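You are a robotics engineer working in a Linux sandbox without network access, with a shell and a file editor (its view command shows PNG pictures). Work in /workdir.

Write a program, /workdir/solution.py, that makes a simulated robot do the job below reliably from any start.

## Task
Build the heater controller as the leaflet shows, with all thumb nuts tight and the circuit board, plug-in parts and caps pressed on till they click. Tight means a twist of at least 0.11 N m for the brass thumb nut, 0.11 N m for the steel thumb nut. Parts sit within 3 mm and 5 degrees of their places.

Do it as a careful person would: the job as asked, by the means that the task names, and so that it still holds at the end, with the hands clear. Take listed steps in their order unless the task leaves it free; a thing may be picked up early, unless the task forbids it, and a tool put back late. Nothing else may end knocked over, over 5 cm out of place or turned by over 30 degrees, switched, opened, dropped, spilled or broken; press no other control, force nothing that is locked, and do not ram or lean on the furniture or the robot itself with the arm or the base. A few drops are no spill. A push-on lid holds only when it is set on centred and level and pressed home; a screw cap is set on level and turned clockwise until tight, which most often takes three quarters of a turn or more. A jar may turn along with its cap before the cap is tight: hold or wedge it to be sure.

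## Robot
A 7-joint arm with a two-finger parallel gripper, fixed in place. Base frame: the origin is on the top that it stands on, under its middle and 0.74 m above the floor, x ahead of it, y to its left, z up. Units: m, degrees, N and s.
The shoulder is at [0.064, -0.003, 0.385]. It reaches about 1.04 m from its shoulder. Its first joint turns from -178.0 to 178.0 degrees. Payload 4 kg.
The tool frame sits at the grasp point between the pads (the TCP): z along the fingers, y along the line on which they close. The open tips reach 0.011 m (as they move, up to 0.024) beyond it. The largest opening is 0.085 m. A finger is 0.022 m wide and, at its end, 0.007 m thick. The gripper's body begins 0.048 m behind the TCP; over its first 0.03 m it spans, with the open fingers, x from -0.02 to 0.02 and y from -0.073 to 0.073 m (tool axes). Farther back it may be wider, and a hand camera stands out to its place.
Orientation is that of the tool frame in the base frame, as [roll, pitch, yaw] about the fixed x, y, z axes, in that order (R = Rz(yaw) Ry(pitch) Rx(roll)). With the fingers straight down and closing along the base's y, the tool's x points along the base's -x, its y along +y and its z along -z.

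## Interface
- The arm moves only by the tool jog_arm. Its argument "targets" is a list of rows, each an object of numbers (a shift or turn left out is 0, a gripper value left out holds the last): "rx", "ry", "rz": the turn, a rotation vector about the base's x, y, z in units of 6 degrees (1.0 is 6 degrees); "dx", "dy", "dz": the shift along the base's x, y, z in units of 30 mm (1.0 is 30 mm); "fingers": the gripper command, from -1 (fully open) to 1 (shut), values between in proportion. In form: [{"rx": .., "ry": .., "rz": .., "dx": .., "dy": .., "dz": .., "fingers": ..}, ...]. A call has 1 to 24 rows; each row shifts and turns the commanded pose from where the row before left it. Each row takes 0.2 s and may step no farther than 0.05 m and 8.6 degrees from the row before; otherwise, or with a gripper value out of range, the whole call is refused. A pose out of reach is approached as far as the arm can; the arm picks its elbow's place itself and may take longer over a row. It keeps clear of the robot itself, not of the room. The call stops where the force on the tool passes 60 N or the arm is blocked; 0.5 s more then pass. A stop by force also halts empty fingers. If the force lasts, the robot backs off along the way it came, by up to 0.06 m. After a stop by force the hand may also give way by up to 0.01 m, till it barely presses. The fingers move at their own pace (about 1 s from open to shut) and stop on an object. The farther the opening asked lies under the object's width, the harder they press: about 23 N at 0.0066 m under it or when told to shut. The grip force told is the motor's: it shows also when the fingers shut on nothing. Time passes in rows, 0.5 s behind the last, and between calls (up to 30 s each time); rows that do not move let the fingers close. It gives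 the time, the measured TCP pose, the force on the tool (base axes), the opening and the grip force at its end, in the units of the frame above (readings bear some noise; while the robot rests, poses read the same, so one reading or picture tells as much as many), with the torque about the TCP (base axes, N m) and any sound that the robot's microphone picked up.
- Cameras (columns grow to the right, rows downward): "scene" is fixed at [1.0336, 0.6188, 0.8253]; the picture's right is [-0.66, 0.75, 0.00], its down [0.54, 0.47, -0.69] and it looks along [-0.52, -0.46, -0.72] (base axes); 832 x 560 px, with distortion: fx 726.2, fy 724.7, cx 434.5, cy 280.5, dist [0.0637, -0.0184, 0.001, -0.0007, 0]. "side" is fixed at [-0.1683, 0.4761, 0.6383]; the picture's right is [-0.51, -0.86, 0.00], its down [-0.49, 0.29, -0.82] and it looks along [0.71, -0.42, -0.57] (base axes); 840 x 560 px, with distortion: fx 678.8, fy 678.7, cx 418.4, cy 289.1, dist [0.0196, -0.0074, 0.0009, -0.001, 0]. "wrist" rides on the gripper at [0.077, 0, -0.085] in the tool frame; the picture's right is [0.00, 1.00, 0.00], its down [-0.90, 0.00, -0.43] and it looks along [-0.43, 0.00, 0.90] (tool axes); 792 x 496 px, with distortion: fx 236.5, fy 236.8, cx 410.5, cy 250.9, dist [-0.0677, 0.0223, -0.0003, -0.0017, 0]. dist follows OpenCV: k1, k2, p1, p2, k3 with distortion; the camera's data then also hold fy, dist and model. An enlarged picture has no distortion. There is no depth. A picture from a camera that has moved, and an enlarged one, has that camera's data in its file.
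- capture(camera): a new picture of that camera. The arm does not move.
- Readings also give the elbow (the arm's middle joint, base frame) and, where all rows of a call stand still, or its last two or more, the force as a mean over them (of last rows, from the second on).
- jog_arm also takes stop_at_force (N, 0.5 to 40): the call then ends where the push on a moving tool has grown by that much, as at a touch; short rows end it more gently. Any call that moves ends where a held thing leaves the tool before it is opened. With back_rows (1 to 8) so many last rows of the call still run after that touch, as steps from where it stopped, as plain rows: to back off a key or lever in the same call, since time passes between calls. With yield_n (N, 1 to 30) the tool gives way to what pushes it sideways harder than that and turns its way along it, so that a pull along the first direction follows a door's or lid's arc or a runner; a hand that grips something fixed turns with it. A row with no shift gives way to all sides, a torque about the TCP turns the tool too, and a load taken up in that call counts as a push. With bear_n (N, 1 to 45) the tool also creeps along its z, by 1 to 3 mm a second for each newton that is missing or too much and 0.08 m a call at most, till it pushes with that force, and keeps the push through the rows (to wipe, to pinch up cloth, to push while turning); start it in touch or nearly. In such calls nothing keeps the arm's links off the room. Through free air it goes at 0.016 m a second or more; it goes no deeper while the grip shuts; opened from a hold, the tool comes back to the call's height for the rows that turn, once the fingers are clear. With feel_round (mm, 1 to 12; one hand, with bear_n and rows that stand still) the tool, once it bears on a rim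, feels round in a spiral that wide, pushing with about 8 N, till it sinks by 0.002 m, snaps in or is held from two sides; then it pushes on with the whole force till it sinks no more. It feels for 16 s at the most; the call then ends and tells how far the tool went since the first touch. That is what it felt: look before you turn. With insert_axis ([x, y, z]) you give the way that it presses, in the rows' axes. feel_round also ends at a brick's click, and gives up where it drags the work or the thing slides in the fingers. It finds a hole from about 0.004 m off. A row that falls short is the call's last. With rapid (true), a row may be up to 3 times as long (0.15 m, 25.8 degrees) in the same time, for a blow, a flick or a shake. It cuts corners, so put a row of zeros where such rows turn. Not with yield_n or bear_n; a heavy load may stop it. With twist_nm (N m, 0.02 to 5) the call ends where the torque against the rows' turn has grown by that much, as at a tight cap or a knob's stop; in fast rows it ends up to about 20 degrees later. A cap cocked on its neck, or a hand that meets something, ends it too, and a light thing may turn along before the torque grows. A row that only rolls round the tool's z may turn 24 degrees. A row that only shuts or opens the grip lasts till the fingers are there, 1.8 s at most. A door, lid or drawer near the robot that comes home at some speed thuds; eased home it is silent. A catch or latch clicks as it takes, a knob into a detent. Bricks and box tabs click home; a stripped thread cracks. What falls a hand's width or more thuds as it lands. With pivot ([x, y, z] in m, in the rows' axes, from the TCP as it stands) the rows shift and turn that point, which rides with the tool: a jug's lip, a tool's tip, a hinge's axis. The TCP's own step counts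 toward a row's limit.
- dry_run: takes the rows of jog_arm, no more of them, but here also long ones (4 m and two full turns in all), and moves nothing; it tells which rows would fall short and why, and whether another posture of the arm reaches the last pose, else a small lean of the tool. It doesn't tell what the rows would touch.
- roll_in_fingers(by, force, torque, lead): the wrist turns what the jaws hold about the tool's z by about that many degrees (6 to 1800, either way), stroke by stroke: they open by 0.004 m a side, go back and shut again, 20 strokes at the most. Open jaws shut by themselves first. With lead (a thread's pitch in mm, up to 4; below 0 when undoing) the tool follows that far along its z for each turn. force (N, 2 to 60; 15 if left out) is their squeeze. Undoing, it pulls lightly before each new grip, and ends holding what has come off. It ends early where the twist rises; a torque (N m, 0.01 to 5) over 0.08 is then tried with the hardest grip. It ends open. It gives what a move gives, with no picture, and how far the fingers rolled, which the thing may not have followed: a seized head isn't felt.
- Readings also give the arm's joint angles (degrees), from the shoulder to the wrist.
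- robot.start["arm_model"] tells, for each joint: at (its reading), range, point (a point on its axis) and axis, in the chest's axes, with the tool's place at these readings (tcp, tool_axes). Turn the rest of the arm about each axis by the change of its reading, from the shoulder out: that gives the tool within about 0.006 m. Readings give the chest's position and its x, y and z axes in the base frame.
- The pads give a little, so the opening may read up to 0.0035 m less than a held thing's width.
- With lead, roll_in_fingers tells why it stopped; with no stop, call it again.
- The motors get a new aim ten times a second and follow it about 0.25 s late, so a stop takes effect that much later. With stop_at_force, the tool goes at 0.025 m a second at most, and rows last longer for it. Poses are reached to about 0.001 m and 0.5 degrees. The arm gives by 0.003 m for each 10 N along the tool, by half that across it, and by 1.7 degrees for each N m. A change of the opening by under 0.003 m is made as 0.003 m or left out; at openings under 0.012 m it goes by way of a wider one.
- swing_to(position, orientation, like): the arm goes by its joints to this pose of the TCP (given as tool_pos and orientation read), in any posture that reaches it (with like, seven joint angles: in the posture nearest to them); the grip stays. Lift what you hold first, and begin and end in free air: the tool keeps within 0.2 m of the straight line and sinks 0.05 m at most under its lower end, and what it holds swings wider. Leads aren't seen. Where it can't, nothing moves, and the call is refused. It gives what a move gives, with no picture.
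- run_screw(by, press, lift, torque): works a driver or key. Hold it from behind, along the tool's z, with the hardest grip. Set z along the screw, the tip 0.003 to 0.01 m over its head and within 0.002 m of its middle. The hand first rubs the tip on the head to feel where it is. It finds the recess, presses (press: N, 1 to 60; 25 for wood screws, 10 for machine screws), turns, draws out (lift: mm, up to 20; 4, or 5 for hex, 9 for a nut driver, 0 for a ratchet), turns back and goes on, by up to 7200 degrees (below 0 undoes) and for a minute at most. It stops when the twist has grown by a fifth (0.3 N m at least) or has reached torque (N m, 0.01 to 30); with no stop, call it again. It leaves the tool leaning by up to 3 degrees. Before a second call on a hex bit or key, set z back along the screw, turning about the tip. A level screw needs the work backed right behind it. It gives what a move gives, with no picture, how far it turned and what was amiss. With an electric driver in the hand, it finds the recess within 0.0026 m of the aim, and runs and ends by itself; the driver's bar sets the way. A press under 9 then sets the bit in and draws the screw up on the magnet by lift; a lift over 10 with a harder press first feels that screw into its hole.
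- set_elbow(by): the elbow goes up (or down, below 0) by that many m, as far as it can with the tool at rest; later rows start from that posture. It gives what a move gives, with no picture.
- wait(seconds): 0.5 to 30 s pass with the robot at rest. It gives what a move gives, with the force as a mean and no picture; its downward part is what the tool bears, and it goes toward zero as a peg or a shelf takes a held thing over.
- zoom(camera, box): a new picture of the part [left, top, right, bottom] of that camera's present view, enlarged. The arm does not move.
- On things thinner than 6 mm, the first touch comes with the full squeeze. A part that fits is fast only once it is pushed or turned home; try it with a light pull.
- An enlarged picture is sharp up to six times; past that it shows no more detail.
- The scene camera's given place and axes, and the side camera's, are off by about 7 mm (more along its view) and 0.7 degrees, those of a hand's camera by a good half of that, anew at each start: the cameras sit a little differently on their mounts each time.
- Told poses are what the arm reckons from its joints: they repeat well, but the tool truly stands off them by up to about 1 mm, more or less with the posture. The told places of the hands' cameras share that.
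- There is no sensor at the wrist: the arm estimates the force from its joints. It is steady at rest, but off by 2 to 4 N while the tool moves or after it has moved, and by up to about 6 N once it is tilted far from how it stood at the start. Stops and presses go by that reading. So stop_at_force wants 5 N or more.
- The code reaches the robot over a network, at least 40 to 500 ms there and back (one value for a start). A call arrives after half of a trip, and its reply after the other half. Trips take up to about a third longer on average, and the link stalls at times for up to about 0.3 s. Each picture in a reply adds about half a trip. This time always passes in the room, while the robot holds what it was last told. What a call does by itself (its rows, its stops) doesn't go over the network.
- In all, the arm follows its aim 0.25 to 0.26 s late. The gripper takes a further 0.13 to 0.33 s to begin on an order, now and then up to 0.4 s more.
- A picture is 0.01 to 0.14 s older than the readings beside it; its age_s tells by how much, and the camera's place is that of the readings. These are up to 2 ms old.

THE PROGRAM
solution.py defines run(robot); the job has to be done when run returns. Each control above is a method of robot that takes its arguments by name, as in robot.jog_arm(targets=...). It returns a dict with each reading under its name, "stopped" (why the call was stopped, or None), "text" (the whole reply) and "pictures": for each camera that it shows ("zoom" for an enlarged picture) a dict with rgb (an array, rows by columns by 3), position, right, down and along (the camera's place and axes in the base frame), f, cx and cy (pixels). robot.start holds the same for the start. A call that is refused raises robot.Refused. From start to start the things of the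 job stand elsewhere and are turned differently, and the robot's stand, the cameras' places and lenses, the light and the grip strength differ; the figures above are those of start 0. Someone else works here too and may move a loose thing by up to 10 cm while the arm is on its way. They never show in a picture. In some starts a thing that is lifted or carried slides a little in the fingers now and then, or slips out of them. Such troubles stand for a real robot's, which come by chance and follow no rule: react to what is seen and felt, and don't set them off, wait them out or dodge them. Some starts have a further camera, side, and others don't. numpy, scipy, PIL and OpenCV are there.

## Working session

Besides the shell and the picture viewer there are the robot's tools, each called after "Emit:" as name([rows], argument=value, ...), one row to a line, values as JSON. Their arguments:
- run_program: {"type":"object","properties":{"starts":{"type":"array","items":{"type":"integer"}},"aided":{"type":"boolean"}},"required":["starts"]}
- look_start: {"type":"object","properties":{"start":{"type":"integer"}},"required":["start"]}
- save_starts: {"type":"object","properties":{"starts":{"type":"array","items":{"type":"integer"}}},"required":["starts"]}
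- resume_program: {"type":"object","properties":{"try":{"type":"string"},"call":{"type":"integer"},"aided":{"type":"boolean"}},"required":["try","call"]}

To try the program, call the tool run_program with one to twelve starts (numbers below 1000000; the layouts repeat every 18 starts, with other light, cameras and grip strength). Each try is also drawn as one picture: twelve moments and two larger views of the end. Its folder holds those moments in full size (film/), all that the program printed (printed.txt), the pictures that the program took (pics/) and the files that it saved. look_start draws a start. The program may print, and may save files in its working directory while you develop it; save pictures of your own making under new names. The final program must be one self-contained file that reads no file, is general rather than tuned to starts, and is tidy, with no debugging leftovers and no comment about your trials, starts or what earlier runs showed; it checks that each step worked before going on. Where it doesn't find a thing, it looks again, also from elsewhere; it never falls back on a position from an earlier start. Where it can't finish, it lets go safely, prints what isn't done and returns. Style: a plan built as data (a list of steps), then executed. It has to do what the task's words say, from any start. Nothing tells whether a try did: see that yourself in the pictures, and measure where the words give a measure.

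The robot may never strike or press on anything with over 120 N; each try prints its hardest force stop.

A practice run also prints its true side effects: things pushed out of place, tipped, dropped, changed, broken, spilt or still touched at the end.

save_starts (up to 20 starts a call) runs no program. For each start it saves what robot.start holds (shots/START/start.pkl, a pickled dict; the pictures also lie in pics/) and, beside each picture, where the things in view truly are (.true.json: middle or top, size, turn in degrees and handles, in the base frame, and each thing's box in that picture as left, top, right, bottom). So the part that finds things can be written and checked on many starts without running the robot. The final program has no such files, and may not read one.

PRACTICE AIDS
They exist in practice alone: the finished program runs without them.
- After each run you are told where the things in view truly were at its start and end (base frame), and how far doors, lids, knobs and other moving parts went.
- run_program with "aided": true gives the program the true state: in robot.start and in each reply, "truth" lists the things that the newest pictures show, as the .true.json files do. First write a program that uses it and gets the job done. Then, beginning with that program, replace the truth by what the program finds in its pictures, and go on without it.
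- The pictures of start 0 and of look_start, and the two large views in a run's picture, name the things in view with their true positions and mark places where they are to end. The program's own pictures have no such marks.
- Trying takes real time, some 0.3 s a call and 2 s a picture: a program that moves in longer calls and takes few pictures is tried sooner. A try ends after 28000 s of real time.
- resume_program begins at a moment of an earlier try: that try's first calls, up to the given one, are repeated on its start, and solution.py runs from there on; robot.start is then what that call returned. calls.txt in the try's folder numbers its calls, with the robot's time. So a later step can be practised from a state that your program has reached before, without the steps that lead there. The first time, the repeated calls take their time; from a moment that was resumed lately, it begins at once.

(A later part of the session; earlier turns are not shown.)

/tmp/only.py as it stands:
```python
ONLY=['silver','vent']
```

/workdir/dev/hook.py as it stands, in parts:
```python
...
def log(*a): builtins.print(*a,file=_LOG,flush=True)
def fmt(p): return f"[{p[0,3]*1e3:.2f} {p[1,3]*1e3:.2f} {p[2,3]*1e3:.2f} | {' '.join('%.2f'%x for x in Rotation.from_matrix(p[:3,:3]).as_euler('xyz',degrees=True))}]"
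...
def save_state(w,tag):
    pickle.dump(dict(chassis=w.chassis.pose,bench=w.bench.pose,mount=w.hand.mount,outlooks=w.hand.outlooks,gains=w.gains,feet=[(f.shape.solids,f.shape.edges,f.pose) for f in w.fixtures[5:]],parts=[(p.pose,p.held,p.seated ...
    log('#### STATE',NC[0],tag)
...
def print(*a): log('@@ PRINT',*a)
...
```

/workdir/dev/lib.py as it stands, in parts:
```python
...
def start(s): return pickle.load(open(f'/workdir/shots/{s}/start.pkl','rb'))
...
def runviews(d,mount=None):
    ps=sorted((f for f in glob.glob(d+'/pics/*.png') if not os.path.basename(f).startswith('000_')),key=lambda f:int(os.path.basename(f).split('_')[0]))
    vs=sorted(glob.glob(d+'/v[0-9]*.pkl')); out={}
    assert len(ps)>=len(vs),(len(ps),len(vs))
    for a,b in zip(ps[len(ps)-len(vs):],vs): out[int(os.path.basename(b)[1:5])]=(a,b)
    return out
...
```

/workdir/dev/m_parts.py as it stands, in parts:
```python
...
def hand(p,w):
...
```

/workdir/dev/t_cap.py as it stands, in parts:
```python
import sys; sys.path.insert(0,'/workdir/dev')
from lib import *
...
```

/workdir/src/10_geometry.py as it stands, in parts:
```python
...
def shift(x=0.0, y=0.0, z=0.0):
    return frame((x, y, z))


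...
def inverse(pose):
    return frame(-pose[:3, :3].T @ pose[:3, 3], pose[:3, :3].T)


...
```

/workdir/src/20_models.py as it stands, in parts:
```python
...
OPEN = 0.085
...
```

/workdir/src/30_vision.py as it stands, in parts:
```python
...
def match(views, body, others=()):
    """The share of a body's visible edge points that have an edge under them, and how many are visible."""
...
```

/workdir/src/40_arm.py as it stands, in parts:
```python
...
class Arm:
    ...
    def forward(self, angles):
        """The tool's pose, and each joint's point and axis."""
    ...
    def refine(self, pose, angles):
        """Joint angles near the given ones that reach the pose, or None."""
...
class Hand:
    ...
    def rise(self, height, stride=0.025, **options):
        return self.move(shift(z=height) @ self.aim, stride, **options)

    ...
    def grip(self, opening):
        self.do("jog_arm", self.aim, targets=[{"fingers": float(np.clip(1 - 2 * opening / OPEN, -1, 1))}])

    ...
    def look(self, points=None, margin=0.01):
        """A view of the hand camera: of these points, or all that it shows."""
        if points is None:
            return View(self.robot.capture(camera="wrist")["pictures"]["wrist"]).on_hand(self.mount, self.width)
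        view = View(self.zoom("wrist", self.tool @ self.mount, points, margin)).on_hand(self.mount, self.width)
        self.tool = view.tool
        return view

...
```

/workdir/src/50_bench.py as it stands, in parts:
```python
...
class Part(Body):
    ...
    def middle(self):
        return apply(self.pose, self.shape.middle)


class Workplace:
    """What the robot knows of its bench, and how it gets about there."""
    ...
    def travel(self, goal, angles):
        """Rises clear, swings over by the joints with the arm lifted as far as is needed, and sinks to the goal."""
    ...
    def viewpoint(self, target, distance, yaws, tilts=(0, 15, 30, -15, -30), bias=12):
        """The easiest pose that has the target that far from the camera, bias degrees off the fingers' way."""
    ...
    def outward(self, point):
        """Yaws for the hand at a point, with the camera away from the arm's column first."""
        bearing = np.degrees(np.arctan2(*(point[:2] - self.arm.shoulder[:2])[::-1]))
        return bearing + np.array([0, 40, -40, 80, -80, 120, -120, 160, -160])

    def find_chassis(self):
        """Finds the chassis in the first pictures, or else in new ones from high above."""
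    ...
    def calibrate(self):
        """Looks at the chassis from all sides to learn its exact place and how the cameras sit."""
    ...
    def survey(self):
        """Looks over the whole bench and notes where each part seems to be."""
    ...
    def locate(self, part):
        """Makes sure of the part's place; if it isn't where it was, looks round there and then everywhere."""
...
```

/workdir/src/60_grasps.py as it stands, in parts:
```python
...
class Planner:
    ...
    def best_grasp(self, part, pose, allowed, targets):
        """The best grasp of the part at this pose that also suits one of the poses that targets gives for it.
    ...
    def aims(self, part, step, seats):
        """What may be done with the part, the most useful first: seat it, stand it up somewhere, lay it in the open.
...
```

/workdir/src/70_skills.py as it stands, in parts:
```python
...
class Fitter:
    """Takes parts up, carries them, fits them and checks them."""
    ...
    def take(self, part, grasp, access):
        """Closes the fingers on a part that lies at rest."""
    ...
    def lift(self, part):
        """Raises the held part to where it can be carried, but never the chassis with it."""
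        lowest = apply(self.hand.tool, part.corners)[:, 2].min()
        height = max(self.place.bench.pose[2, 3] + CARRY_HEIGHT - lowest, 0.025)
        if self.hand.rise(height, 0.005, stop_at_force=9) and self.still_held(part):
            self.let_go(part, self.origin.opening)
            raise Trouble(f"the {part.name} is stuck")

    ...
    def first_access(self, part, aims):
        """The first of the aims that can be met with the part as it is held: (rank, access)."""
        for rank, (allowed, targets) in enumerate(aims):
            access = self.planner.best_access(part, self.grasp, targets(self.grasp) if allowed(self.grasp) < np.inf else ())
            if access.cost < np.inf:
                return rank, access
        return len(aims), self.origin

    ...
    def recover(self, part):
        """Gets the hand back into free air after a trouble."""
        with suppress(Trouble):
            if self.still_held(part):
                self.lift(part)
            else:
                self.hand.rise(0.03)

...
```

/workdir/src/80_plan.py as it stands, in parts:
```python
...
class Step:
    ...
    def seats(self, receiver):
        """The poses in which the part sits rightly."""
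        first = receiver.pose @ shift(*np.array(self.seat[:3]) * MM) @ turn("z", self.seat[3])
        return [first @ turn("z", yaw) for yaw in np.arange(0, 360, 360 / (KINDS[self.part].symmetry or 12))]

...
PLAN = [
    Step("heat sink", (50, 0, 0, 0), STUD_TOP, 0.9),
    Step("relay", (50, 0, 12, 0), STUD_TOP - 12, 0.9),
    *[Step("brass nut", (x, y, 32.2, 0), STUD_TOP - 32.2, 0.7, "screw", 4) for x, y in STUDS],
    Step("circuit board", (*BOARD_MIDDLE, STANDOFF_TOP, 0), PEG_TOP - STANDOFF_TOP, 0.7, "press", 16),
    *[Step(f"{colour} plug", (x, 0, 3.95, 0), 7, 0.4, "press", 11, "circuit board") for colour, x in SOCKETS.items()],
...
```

View /tmp/o.png

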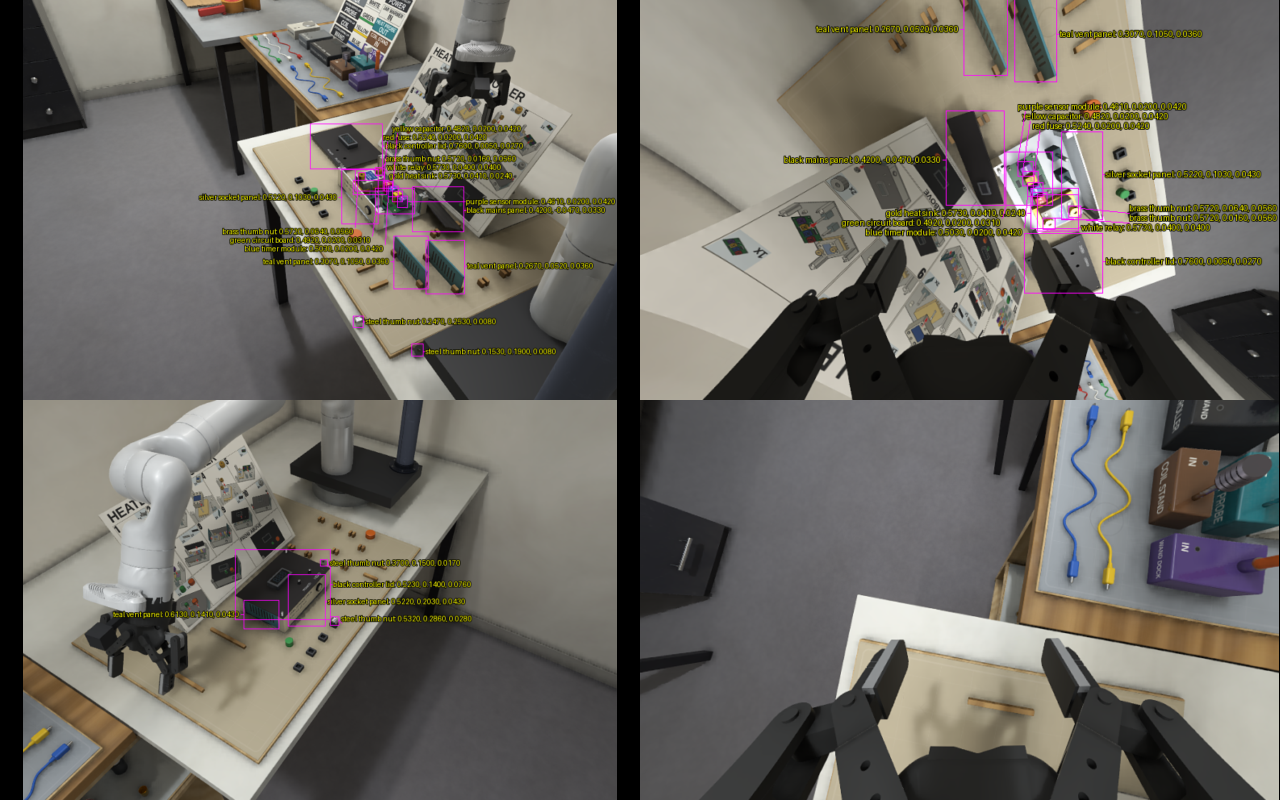

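```bash
cd /workdir; python3 - <<'E'
import glob,re
for f in sorted(glob.glob('runs/01[2-7]_start*/log.txt')):
    L=open(f).read().split('\n'); held=None; hist=[]
    for l in L:
        m=re.match(r'== take (.*?) \d+s',l)
        if m: held=m.group(1); hist=[]; continue
        m=re.match(r'#(\d+) t=(\d+)/\d+ (\w+) (.*?) -> \[(.*?)\] F=.*? w=([\d.-]+)',l)
        if m and held:
            if "'w':" in m.group(4) or m.group(3)=='roll_in_fingers': held=None; continue
            hist.append(m.group(3)[:3])
            if float(m.group(6))<0.8: print(f[5:-8],m.group(1),held,' '.join(hist),m.group(5),'thud' in l); held=None
E
python3 -c "
import json; T=json.load(open('/workdir/shots/0/pics/000_scene.true.json'))['things']
for t in T:
    if 'panel' in t['name'] or 'lid' in t['name']: print(t)"
```

```text
015_start14 55 silver panel jog -230.0 -45.6 88.2 False
016_start0 614 purple plug jog -50.2 140.2 70.5 False
016_start5 444 yellow plug jog swi -153.2 125.0 139.9 True
016_start5 460 yellow plug jog swi -120.0 150.7 88.3 False
017_start10 231 circuit board jog -197.7 139.5 89.2 False
017_start10 848 lid jog 238.4 -43.1 58.1 False
017_start10 909 steel nut jog -338.4 47.0 60.1 False
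017_start12 826 steel nut jog swi 47.8 137.7 118.6 True
017_start14 904 steel nut jog -128.8 31.9 113.4 False
017_start14 1031 steel nut jog -83.8 176.5 114.0 False
017_start17 377 blue plug jog -49.0 172.2 62.4 False
017_start8 425 blue plug jog -49.4 155.5 63.4 False
017_start8 733 black panel jog swi -86.2 -89.9 135.5 False
{'name': 'silver socket panel', 'centre': [0.287, -0.051, 0.036], 'size': [0.167, 0.008, 0.05], 'yaw': -180.0, 'tilt': 2, 'foot_top_z': [0.011, 0.061], 'box': [388, 145, 454, 214]}
{'name': 'black mains panel', 'centre': [0.287, -0.109, 0.036], 'size': [0.167, 0.007, 0.05], 'yaw': -180.0, 'tilt': 2, 'foot_top_z': [0.011, 0.061], 'box': [366, 133, 433, 200]}
{'name': 'teal vent panel', 'centre': [0.307, 0.056, 0.036], 'size': [0.107, 0.003, 0.05], 'yaw': -180.0, 'tilt': 2, 'foot_top_z': [0.011, 0.061], 'box': [443, 185, 487, 239]}
{'name': 'teal vent panel', 'centre': [0.267, 0.003, 0.036], 'size': [0.107, 0.003, 0.05], 'yaw': -180.0, 'tilt': 2, 'foot_top_z': [0.011, 0.061], 'box': [434, 161, 477, 213]}
{'name': 'black controller lid', 'centre': [0.76, -0.045, 0.027], 'size': [0.194, 0.134, 0.016], 'yaw': -180.0, 'tilt': 0, 'foot_top_z': [0.019, 0.036], 'box': [110, 287, 287, 422]}
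```

```bash
cd /workdir; grep -n "STATE" runs/017_start9/log.txt | head -20; grep -E "^#(5[5-9][0-9]|6[0-9][0-9]|7[0-9][0-9]) zoom wrist|^== (inspect|check) .*panel" runs/017_start9/log.txt | cut -c1-40 | tr '\n' ';'
```

```text
63:#### STATE 41 begin heat sink
185:#### STATE 128 begin relay
236:#### STATE 162 begin brass nut
301:#### STATE 210 begin brass nut
439:#### STATE 310 begin circuit board
491:#### STATE 345 begin red plug
587:#### STATE 413 begin blue plug
694:#### STATE 488 begin yellow plug
807:#### STATE 565 begin purple plug
918:#### STATE 642 begin silver panel
992:#### STATE 693 begin black panel
1066:#### STATE 744 begin vent panel
1134:#### STATE 791 begin vent panel
1188:#### STATE 828 begin lid
1245:#### STATE 866 begin steel nut
1311:#### STATE 913 begin steel nut
1399:#### STATE 975 begin green cap
1454:#### STATE 1013 begin orange cap
#551 zoom wrist;#553 zoom wrist;#556 zoom wrist;#561 zoom wrist;#563 zoom wrist;#569 zoom wrist;#571 zoom wrist;#575 zoom wrist;#580 zoom wrist;#584 zoom wrist;#591 zoom wrist;#593 zoom wrist;#596 zoom wrist;#601 zoom wrist;#603 zoom wrist;#610 zoom wrist;#612 zoom wrist;#615 zoom wrist;#620 zoom wrist;#624 zoom wrist;#627 zoom wrist;#629 zoom wrist;#632 zoom wrist;#637 zoom wrist;#640 zoom wrist;#645 zoom wrist;#647 zoom wrist;== inspect silver panel 5s True [-235.14;#651 zoom wrist;#656 zoom wrist;#661 zoom wrist;#664 zoom wrist;#666 zoom wrist;#669 zoom wrist;#671 zoom wrist;#674 zoom wrist;#676 zoom wrist;#679 zoom wrist;#681 zoom wrist;#684 zoom wrist;#688 zoom wrist;#691 zoom wrist;== check silver panel 7s True 0.88 [0.35;#696 zoom wrist;#698 zoom wrist;== inspect black panel 6s True [-235.01 ;#702 zoom wrist;#707 zoom wrist;#712 zoom wrist;#715 zoom wrist;#717 zoom wrist;#720 zoom wrist;#722 zoom wrist;#725 zoom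 wrist;#727 zoom wrist;#730 zoom wrist;#732 zoom wrist;#735 zoom wrist;#739 zoom wrist;#742 zoom wrist;== check black panel 7s True 0.85 [-0.14;#747 zoom wrist;#749 zoom wrist;== inspect vent panel 6s True [-215.28 6;#753 zoom wrist;#758 zoom wrist;#765 zoom wrist;#768 zoom wrist;#770 zoom wrist;#773 zoom wrist;#775 zoom wrist;#778 zoom wrist;#780 zoom wrist;#783 zoom wrist;#787 zoom wrist;#789 zoom wrist;== check vent panel 7s True 0.94 [90.52 ;#795 zoom wrist;#797 zoom wrist;== inspect vent panel 5s True [-255.35 1;== check vent panel 6s True 0.95 [-90.50;
```

```bash
cd /workdir; cat dev/x_some.py; cat build.sh; cat > dev/x_drop.py <<'E'

# drop experiment: let go of parts on their way and photograph them
def run(robot):
    try: _drop(robot)
    except Exception: log('@@ CRASH',traceback.format_exc()); builtins.print('CRASH')
def _drop(robot):
    place=Workplace(robot,[s.part for s in PLAN]); fitter=Fitter(place); hand=place.hand
    rng=np.random.default_rng(int(abs(robot.start['pictures']['scene']['cx'])*1000))
    place.find_chassis(); place.calibrate(); place.survey()
    for step,part in zip(PLAN,place.parts):
        if not any(k in part.name for k in ONLY): continue
        try:
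            save_state(place,'before '+part.name)
            place.locate(part); aims=list(fitter.planner.aims(part,step,step.seats(place.chassis)))
            _,grasp,access=fitter.planner.best_grasp(part,part.pose,*aims[0]); fitter.take(part,grasp,access)
            if rng.random()<0.5: hand.rise(rng.uniform(0.02,0.09),0.005)
            else:
                fitter.lift(part); acc=fitter.first_access(part,aims)[1]
                goal=shift(z=0.09)@acc.place@grasp.pose; s=rng.uniform(0.1,0.9)
                stop=hand.angles+s*(place.arm.refine(goal,acc.angles)-hand.angles); place.travel(place.arm.forward(stop)[0],stop)
            rel=hand.tool@part.pose; hand.grip(hand.width+0.006); hand.grip(0)
            log('@@ DROP',part.name,fmt(inverse(place.bench.pose)@rel)); part.held=False; part.pose=rel
            save_state(place,'dropped '+part.name)
            spot=np.r_[part.middle[:2],place.level]; part.pose=None; hand.rise(0.06); hand.grip(OPEN)
            for k in (0,3):
                with suppress(NoWay):
                    place.travel(*place.viewpoint(spot,0.26,np.roll(place.outward(spot),-k),bias=20)); hand.look(spot[None],0.085)
            r=hand.robot._r.start
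        except Trouble as t: log('@@ TROUBLE',t); fitter.recover(part)
E
echo "ONLY=['panel']" > /tmp/only.py; ./build.sh /tmp/only.py dev/x_drop.py
```

```text
_R=run
def run(robot):
    f=Fitter.fit_part
    Fitter.fit_part=lambda self,part,step: (f(self,part,step) or True) if any(k in part.name for k in ONLY) else True
    _R(robot)
ATTEMPTS=3
#!/bin/sh
# usage: build.sh [dev script]   (no argument = final file)
cd /workdir
if [ -z "$1" ]; then cat src/*.py > solution.py; else cat src/*.py dev/hook.py "$@" > solution.py; fi
python3 -m py_compile solution.py
```

Emit:
run_program(starts=[0,1,9,10,12,16])

```text
start 0: the program ran to its end; ended at 253 s after 128 calls; force stops 0; side effects: none; picture: runs/018_start0/film.png
truly, at the start (base frame, m): gold heat sink middle [0.882, 0.109, 0.017], turned -100.0 degrees; white relay middle [0.759, 0.179, 0.021], turned 172.0 degrees; silver socket panel middle [0.287, -0.051, 0.036], turned -180.0 degrees; black mains panel middle [0.287, -0.109, 0.036], turned -180.0 degrees; teal vent panel middle [0.307, 0.056, 0.036], turned -180.0 degrees; teal vent panel middle [0.267, 0.003, 0.036], turned -180.0 degrees; black controller lid middle [0.76, -0.045, 0.027], turned -180.0 degrees; brass thumb nut middle [0.398, -0.087, 0.017], turned -86.0 degrees; brass thumb nut middle [0.281, 0.201, 0.006], turned 33.0 degrees; green circuit board middle [0.322, 0.13, 0.024], turned -180.0 degrees; red fuse middle [0.393, -0.044, 0.018], turned -136.0 degrees; blue timer module middle [0.756, 0.107, 0.018], turned -72.0 degrees; yellow capacitor middle [0.509, 0.099, 0.018], turned -100.0 degrees; purple sensor module middle [0.394, 0.127, 0.018], turned -38.0 degrees; steel thumb nut middle [0.427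, 0.17, 0.017], turned 115.0 degrees; steel thumb nut middle [0.352, 0.183, 0.017], turned 116.0 degrees
truly, at the end (base frame, m): gold heat sink middle [0.882, 0.109, 0.017], turned -100.0 degrees; white relay middle [0.759, 0.179, 0.021], turned 171.0 degrees; silver socket panel middle [0.315, -0.029, 0.022], turned -170.0 degrees; black mains panel middle [0.426, -0.125, 0.03], turned -177.0 degrees; teal vent panel middle [0.306, 0.056, 0.036], turned -180.0 degrees; teal vent panel middle [0.268, 0.002, 0.036], turned -180.0 degrees; black controller lid middle [0.76, -0.045, 0.027], turned 180.0 degrees; brass thumb nut middle [0.398, -0.087, 0.017], turned -86.0 degrees; brass thumb nut middle [0.281, 0.201, 0.006], turned 33.0 degrees; green circuit board middle [0.322, 0.13, 0.024], turned 180.0 degrees; red fuse middle [0.393, -0.044, 0.018], turned -136.0 degrees; blue timer module middle [0.756, 0.107, 0.018], turned -72.0 degrees; yellow capacitor middle [0.509, 0.099, 0.018], turned -100.0 degrees; purple sensor module middle [0.394, 0.127, 0.018], turned -38.0 degrees; steel thumb nut middle [0.427, 0.17, 0.017], turned 115.0 degrees; steel thumb nut middle [0.352, 0.183, 0.017], turned 115.0 degrees

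start 1: the program ran to its end; ended at 287 s after 133 calls; force stops 0; side effects: none; picture: runs/018_start1/film.png
truly, at the start (base frame, m): gold heat sink middle [0.883, 0.118, 0.017], turned 99.0 degrees; white relay middle [0.791, 0.113, 0.021], turned -40.0 degrees; silver socket panel middle [0.337, -0.101, 0.036], turned -180.0 degrees; black mains panel middle [0.337, -0.159, 0.036], turned -180.0 degrees; teal vent panel middle [0.357, 0.006, 0.036], turned -180.0 degrees; teal vent panel middle [0.317, -0.047, 0.036], turned -180.0 degrees; black controller lid middle [0.81, -0.095, 0.027], turned -180.0 degrees; brass thumb nut middle [0.333, 0.148, 0.008], turned -154.0 degrees; brass thumb nut middle [0.466, 0.08, 0.017], turned 163.0 degrees; green circuit board middle [0.372, 0.08, 0.024], turned -180.0 degrees; red fuse middle [0.691, 0.008, 0.018], turned 79.0 degrees; blue timer module middle [0.575, 0.125, 0.018], turned -16.0 degrees; yellow capacitor middle [0.732, 0.045, 0.018], turned -161.0 degrees; purple sensor module middle [0.598, 0.047, 0.018], turned 161.0 degrees; steel thumb nut middle [0.52, 0.046, 0.017], turned -178.0 degrees; steel thumb nut middle [0.265, 0.026, 0.017], turned 35.0 degrees
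truly, at the end (base frame, m): gold heat sink middle [0.883, 0.118, 0.017], turned 99.0 degrees; white relay middle [0.791, 0.113, 0.021], turned -40.0 degrees; silver socket panel middle [0.359, -0.084, 0.019], turned -175.0 degrees; black mains panel middle [0.464, -0.161, 0.036], turned -180.0 degrees; teal vent panel middle [0.362, 0.006, 0.036], turned 180.0 degrees; teal vent panel middle [0.318, -0.048, 0.036], turned -180.0 degrees; black controller lid middle [0.81, -0.095, 0.027], turned 180.0 degrees; brass thumb nut middle [0.333, 0.149, 0.008], turned -153.0 degrees; brass thumb nut middle [0.466, 0.08, 0.017], turned 163.0 degrees; green circuit board middle [0.372, 0.08, 0.024], turned 180.0 degrees; red fuse middle [0.691, 0.008, 0.018], turned 78.0 degrees; blue timer module middle [0.575, 0.125, 0.018], turned -16.0 degrees; yellow capacitor middle [0.732, 0.045, 0.018], turned -161.0 degrees; purple sensor module middle [0.598, 0.047, 0.018], turned 161.0 degrees; steel thumb nut middle [0.52, 0.046, 0.017], turned -178.0 degrees; steel thumb nut middle [0.265, 0.026, 0.017], turned 35.0 degrees

start 9: the program ran to its end; ended at 258 s after 127 calls; force stops 0; side effects: none; picture: runs/018_start9/film.png
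truly, at the start (base frame, m): gold heat sink middle [0.658, -0.633, 0.017], turned -180.0 degrees; white relay middle [0.599, -0.515, 0.021], turned -32.0 degrees; silver socket panel middle [0.131, -0.345, 0.036], turned 135.0 degrees; black mains panel middle [0.091, -0.386, 0.036], turned 135.0 degrees; teal vent panel middle [0.221, -0.284, 0.036], turned 135.0 degrees; teal vent panel middle [0.156, -0.293, 0.036], turned 135.0 degrees; black controller lid middle [0.47, -0.675, 0.027], turned 135.0 degrees; brass thumb nut middle [0.014, -0.306, 0.017], turned 117.0 degrees; brass thumb nut middle [0.036, -0.246, 0.008], turned 44.0 degrees; green circuit board middle [0.284, -0.242, 0.024], turned 135.0 degrees; red fuse middle [0.526, -0.534, 0.018], turned -144.0 degrees; blue timer module middle [0.379, -0.339, 0.018], turned -75.0 degrees; yellow capacitor middle [0.466, -0.466, 0.018], turned -16.0 degrees; purple sensor module middle [0.572, -0.427, 0.007], turned 85.0 degrees; steel thumb nut middle [0.348, -0.376, 0.017], turned -164.0 degrees; steel thumb nut middle [0.273, -0.124, 0.008], turned 130.0 degrees
truly, at the end (base frame, m): gold heat sink middle [0.658, -0.633, 0.017], turned -180.0 degrees; white relay middle [0.599, -0.515, 0.021], turned -32.0 degrees; silver socket panel middle [0.157, -0.367, 0.036], turned 133.0 degrees; black mains panel middle [0.178, -0.477, 0.036], turned 134.0 degrees; teal vent panel middle [0.22, -0.284, 0.036], turned 135.0 degrees; teal vent panel middle [0.155, -0.293, 0.036], turned 135.0 degrees; black controller lid middle [0.47, -0.675, 0.027], turned 135.0 degrees; brass thumb nut middle [0.014, -0.306, 0.017], turned 117.0 degrees; brass thumb nut middle [0.036, -0.246, 0.008], turned 44.0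 degrees; green circuit board middle [0.284, -0.242, 0.024], turned 135.0 degrees; red fuse middle [0.526, -0.534, 0.018], turned -144.0 degrees; blue timer module middle [0.379, -0.339, 0.018], turned -75.0 degrees; yellow capacitor middle [0.466, -0.466, 0.018], turned -16.0 degrees; purple sensor module middle [0.572, -0.427, 0.007], turned 85.0 degrees; steel thumb nut middle [0.348, -0.376, 0.017], turned -164.0 degrees; steel thumb nut middle [0.273, -0.124, 0.008], turned 130.0 degrees

start 10: the program ran to its end; ended at 257 s after 130 calls; force stops 0; side effects: none; picture: runs/018_start10/film.png
truly, at the start (base frame, m): gold heat sink middle [0.801, -0.372, 0.017], turned -90.0 degrees; white relay middle [0.674, -0.354, 0.021], turned -174.0 degrees; silver socket panel middle [0.273, -0.133, 0.036], turned 135.0 degrees; black mains panel middle [0.232, -0.174, 0.036], turned 135.0 degrees; teal vent panel middle [0.363, -0.071, 0.036], turned 135.0 degrees; teal vent panel middle [0.297, -0.081, 0.036], turned 135.0 degrees; black controller lid middle [0.612, -0.463, 0.027], turned 135.0 degrees; brass thumb nut middle [0.507, -0.166, 0.017], turned 9.0 degrees; brass thumb nut middle [0.51, -0.019, 0.008], turned -43.0 degrees; green circuit board middle [0.426, -0.03, 0.024], turned 135.0 degrees; red fuse middle [0.714, -0.296, 0.018], turned 129.0 degrees; blue timer module middle [0.602, -0.271, 0.018], turned -145.0 degrees; yellow capacitor middle [0.628, -0.307, 0.018], turned -125.0 degrees; purple sensor module middle [0.574, -0.195, 0.018], turned -25.0 degrees; steel thumb nut middle [0.196, -0.204, 0.017], turned -84.0 degrees; steel thumb nut middle [0.26, 0.003, 0.017], turned 90.0 degrees
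truly, at the end (base frame, m): gold heat sink middle [0.801, -0.372, 0.017], turned -90.0 degrees; white relay middle [0.674, -0.354, 0.021], turned -174.0 degrees; silver socket panel middle [0.324, -0.142, 0.019], turned 138.0 degrees; black mains panel middle [0.329, -0.261, 0.02], turned 135.0 degrees; teal vent panel middle [0.36, -0.072, 0.036], turned 135.0 degrees; teal vent panel middle [0.298, -0.081, 0.036], turned 135.0 degrees; black controller lid middle [0.612, -0.463, 0.027], turned 135.0 degrees; brass thumb nut middle [0.507, -0.166, 0.017], turned 9.0 degrees; brass thumb nut middle [0.51, -0.019, 0.008], turned -43.0 degrees; green circuit board middle [0.426, -0.03, 0.024], turned 135.0 degrees; red fuse middle [0.714, -0.296, 0.018], turned 129.0 degrees; blue timer module middle [0.602, -0.271, 0.018], turned -145.0 degrees; yellow capacitor middle [0.628, -0.307, 0.018], turned -125.0 degrees; purple sensor module middle [0.574, -0.195, 0.018], turned -25.0 degrees; steel thumb nut middle [0.196, -0.204, 0.017], turned -84.0 degrees; steel thumb nut middle [0.26, 0.003, 0.017], turned 90.0 degrees

start 12: the program ran to its end; ended at 250 s after 128 calls; force stops 0; side effects: none; picture: runs/018_start12/film.png
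truly, at the start (base frame, m): gold heat sink middle [0.847, 0.295, 0.017], turned 55.0 degrees; white relay middle [0.753, 0.233, 0.021], turned -10.0 degrees; silver socket panel middle [0.287, 0.099, 0.036], turned -180.0 degrees; black mains panel middle [0.287, 0.041, 0.036], turned -180.0 degrees; teal vent panel middle [0.307, 0.206, 0.036], turned -180.0 degrees; teal vent panel middle [0.267, 0.153, 0.036], turned -180.0 degrees; black controller lid middle [0.76, 0.105, 0.027], turned -180.0 degrees; brass thumb nut middle [0.396, 0.2, 0.017], turned 137.0 degrees; brass thumb nut middle [0.251, 0.24, 0.017], turned 126.0 degrees; green circuit board middle [0.322, 0.28, 0.024], turned -180.0 degrees; red fuse middle [0.563, 0.244, 0.018], turned 113.0 degrees; blue timer module middle [0.713, 0.323, 0.018], turned -98.0 degrees; yellow capacitor middle [0.665, 0.328, 0.018], turned -14.0 degrees; purple sensor module middle [0.48, 0.257, 0.018], turned -105.0 degrees; steel thumb nut middle [0.552, 0.303, 0.017], turned 32.0 degrees; steel thumb nut middle [0.37, 0.15, 0.017], turned -158.0 degrees
truly, at the end (base frame, m): gold heat sink middle [0.847, 0.295, 0.017], turned 55.0 degrees; white relay middle [0.753, 0.233, 0.021], turned -10.0 degrees; silver socket panel middle [0.327, 0.128, 0.018], turned -175.0 degrees; black mains panel middle [0.417, 0.049, 0.02], turned 180.0 degrees; teal vent panel middle [0.307, 0.206, 0.036], turned -180.0 degrees; teal vent panel middle [0.272, 0.152, 0.036], turned -180.0 degrees; black controller lid middle [0.76, 0.105, 0.027], turned -180.0 degrees; brass thumb nut middle [0.396, 0.2, 0.017], turned 137.0 degrees; brass thumb nut middle [0.251, 0.24, 0.017], turned 127.0 degrees; green circuit board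 middle [0.322, 0.28, 0.024], turned -180.0 degrees; red fuse middle [0.563, 0.244, 0.018], turned 113.0 degrees; blue timer module middle [0.713, 0.323, 0.018], turned -98.0 degrees; yellow capacitor middle [0.665, 0.328, 0.018], turned -14.0 degrees; purple sensor module middle [0.48, 0.257, 0.018], turned -105.0 degrees; steel thumb nut middle [0.552, 0.303, 0.017], turned 32.0 degrees; steel thumb nut middle [0.37, 0.15, 0.017], turned -158.0 degrees

start 16: the program ran to its end; ended at 259 s after 127 calls; force stops 0; side effects: none; picture: runs/018_start16/film.png
truly, at the start (base frame, m): gold heat sink middle [0.924, 0.136, 0.017], turned 127.0 degrees; white relay middle [0.823, 0.155, 0.021], turned 114.0 degrees; silver socket panel middle [0.337, -0.001, 0.036], turned -180.0 degrees; black mains panel middle [0.337, -0.059, 0.036], turned -180.0 degrees; teal vent panel middle [0.357, 0.106, 0.036], turned -180.0 degrees; teal vent panel middle [0.317, 0.053, 0.036], turned -180.0 degrees; black controller lid middle [0.81, 0.005, 0.027], turned -180.0 degrees; brass thumb nut middle [0.507, 0.168, 0.017], turned 157.0 degrees; brass thumb nut middle [0.239, 0.253, 0.008], turned 4.0 degrees; green circuit board middle [0.372, 0.18, 0.024], turned -180.0 degrees; red fuse middle [0.408, 0.049, 0.018], turned 14.0 degrees; blue timer module middle [0.665, 0.225, 0.018], turned 4.0 degrees; yellow capacitor middle [0.278, 0.12, 0.018], turned 116.0 degrees; purple sensor module middle [0.67, 0.142, 0.018], turned 74.0 degrees; steel thumb nut middle [0.233, -0.033, 0.017], turned -24.0 degrees; steel thumb nut middle [0.556, 0.147, 0.017], turned 77.0 degrees
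truly, at the end (base frame, m): gold heat sink middle [0.924, 0.136, 0.017], turned 127.0 degrees; white relay middle [0.823, 0.155, 0.021], turned 113.0 degrees; silver socket panel middle [0.377, 0.011, 0.024], turned -167.0 degrees; black mains panel middle [0.478, -0.056, 0.02], turned -176.0 degrees; teal vent panel middle [0.357, 0.106, 0.036], turned -180.0 degrees; teal vent panel middle [0.317, 0.053, 0.036], turned 180.0 degrees; black controller lid middle [0.81, 0.005, 0.027], turned -180.0 degrees; brass thumb nut middle [0.507, 0.168, 0.017], turned 157.0 degrees; brass thumb nut middle [0.239, 0.253, 0.008], turned 4.0 degrees; green circuit board middle [0.372, 0.18, 0.024], turned 180.0 degrees; red fuse middle [0.407, 0.049, 0.018], turned 14.0 degrees; blue timer module middle [0.665, 0.225, 0.018], turned 4.0 degrees; yellow capacitor middle [0.278, 0.12, 0.018], turned 115.0 degrees; purple sensor module middle [0.67, 0.142, 0.018], turned 74.0 degrees; steel thumb nut middle [0.233, -0.033, 0.017], turned -24.0 degrees; steel thumb nut middle [0.556, 0.147, 0.017], turned 77.0 degrees
```

```bash
cd /workdir; grep -h "@@" runs/018_start*/log.txt | cut -c1-110; cat > /tmp/m.py <<'E'
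import sys; sys.path.insert(0,'/workdir/dev')
from lib import *
L=[]
for s in (0,1,9,10,12,16):
    d=f'runs/018_start{s}'; R=runviews(d); T=open(d+'/log.txt').read().split('\n')
    for name in ('silver','black'):
        i=next(i for i,l in enumerate(T) if l.startswith('@@ DROP '+name)); k=next(int(l.split()[0][1:]) for l in T[i:] if 'zoom' in l)
        im=cv2.resize(cv2.imread(R[k][0]),(475,298),interpolation=cv2.INTER_AREA); cv2.putText(im,f'{s} {k}',(3,14),0,0.5,(0,0,255),1); L.append(im)
cv2.imwrite('/tmp/o.png',np.vstack([np.hstack(L[i:i+4]) for i in range(0,12,4)]))
E
python3 /tmp/m.py
```

```text
@@ DROP silver panel [-194.07 -38.64 82.88 | 1.53 0.14 0.03]
@@ DROP black panel [-106.36 -95.87 83.91 | -2.24 -0.25 -0.36]
@@ DROP vent panel [-214.62 65.49 38.41 | -1.75 0.34 0.01]
@@ DROP vent panel [-255.78 11.52 15.86 | -2.08 0.55 -0.00]
@@ DROP silver panel [-194.64 -38.47 84.36 | 1.66 0.25 -0.22]
@@ DROP black panel [-106.12 -98.24 85.56 | -2.08 0.05 -0.56]
@@ DROP vent panel [-215.91 63.72 38.63 | -2.28 -0.05 -0.03]
@@ DROP vent panel [-254.57 10.89 18.20 | -2.53 -0.64 0.04]
@@ DROP silver panel [-192.49 -28.78 83.39 | 1.93 0.06 0.03]
@@ DROP black panel [-103.52 -80.98 83.25 | -2.03 0.06 0.09]
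@@ DROP vent panel [-255.12 10.68 38.26 | -5.22 -0.19 0.14]
@@ DROP vent panel [-215.30 64.49 16.84 | -1.77 0.25 -0.14]
@@ DROP silver panel [-192.54 -26.91 83.36 | 1.86 0.03 0.21]
@@ DROP black panel [-104.97 -75.94 82.68 | -1.71 0.03 -0.34]
@@ DROP vent panel [-215.06 64.42 38.02 | -2.07 0.13 -0.22]
@@ DROP vent panel [-254.00 10.17 17.12 | -5.09 0.09 -0.33]
@@ DROP silver panel [-192.01 -33.32 83.60 | 2.56 0.14 -0.08]
@@ DROP black panel [-103.31 -89.59 83.76 | -1.87 -0.07 -0.40]
@@ DROP vent panel [-215.38 64.92 37.48 | -2.36 0.24 -0.01]
@@ DROP vent panel [-255.72 12.75 16.91 | -1.74 -0.16 0.14]
@@ DROP silver panel [-196.58 -39.95 83.81 | 2.18 0.32 -0.18]
@@ DROP black panel [-108.13 -99.23 84.77 | -1.71 0.11 -0.44]
@@ DROP vent panel [-215.04 64.18 37.79 | -1.88 0.22 0.14]
@@ DROP vent panel [-255.33 12.00 16.87 | -1.98 0.12 -0.14]
```

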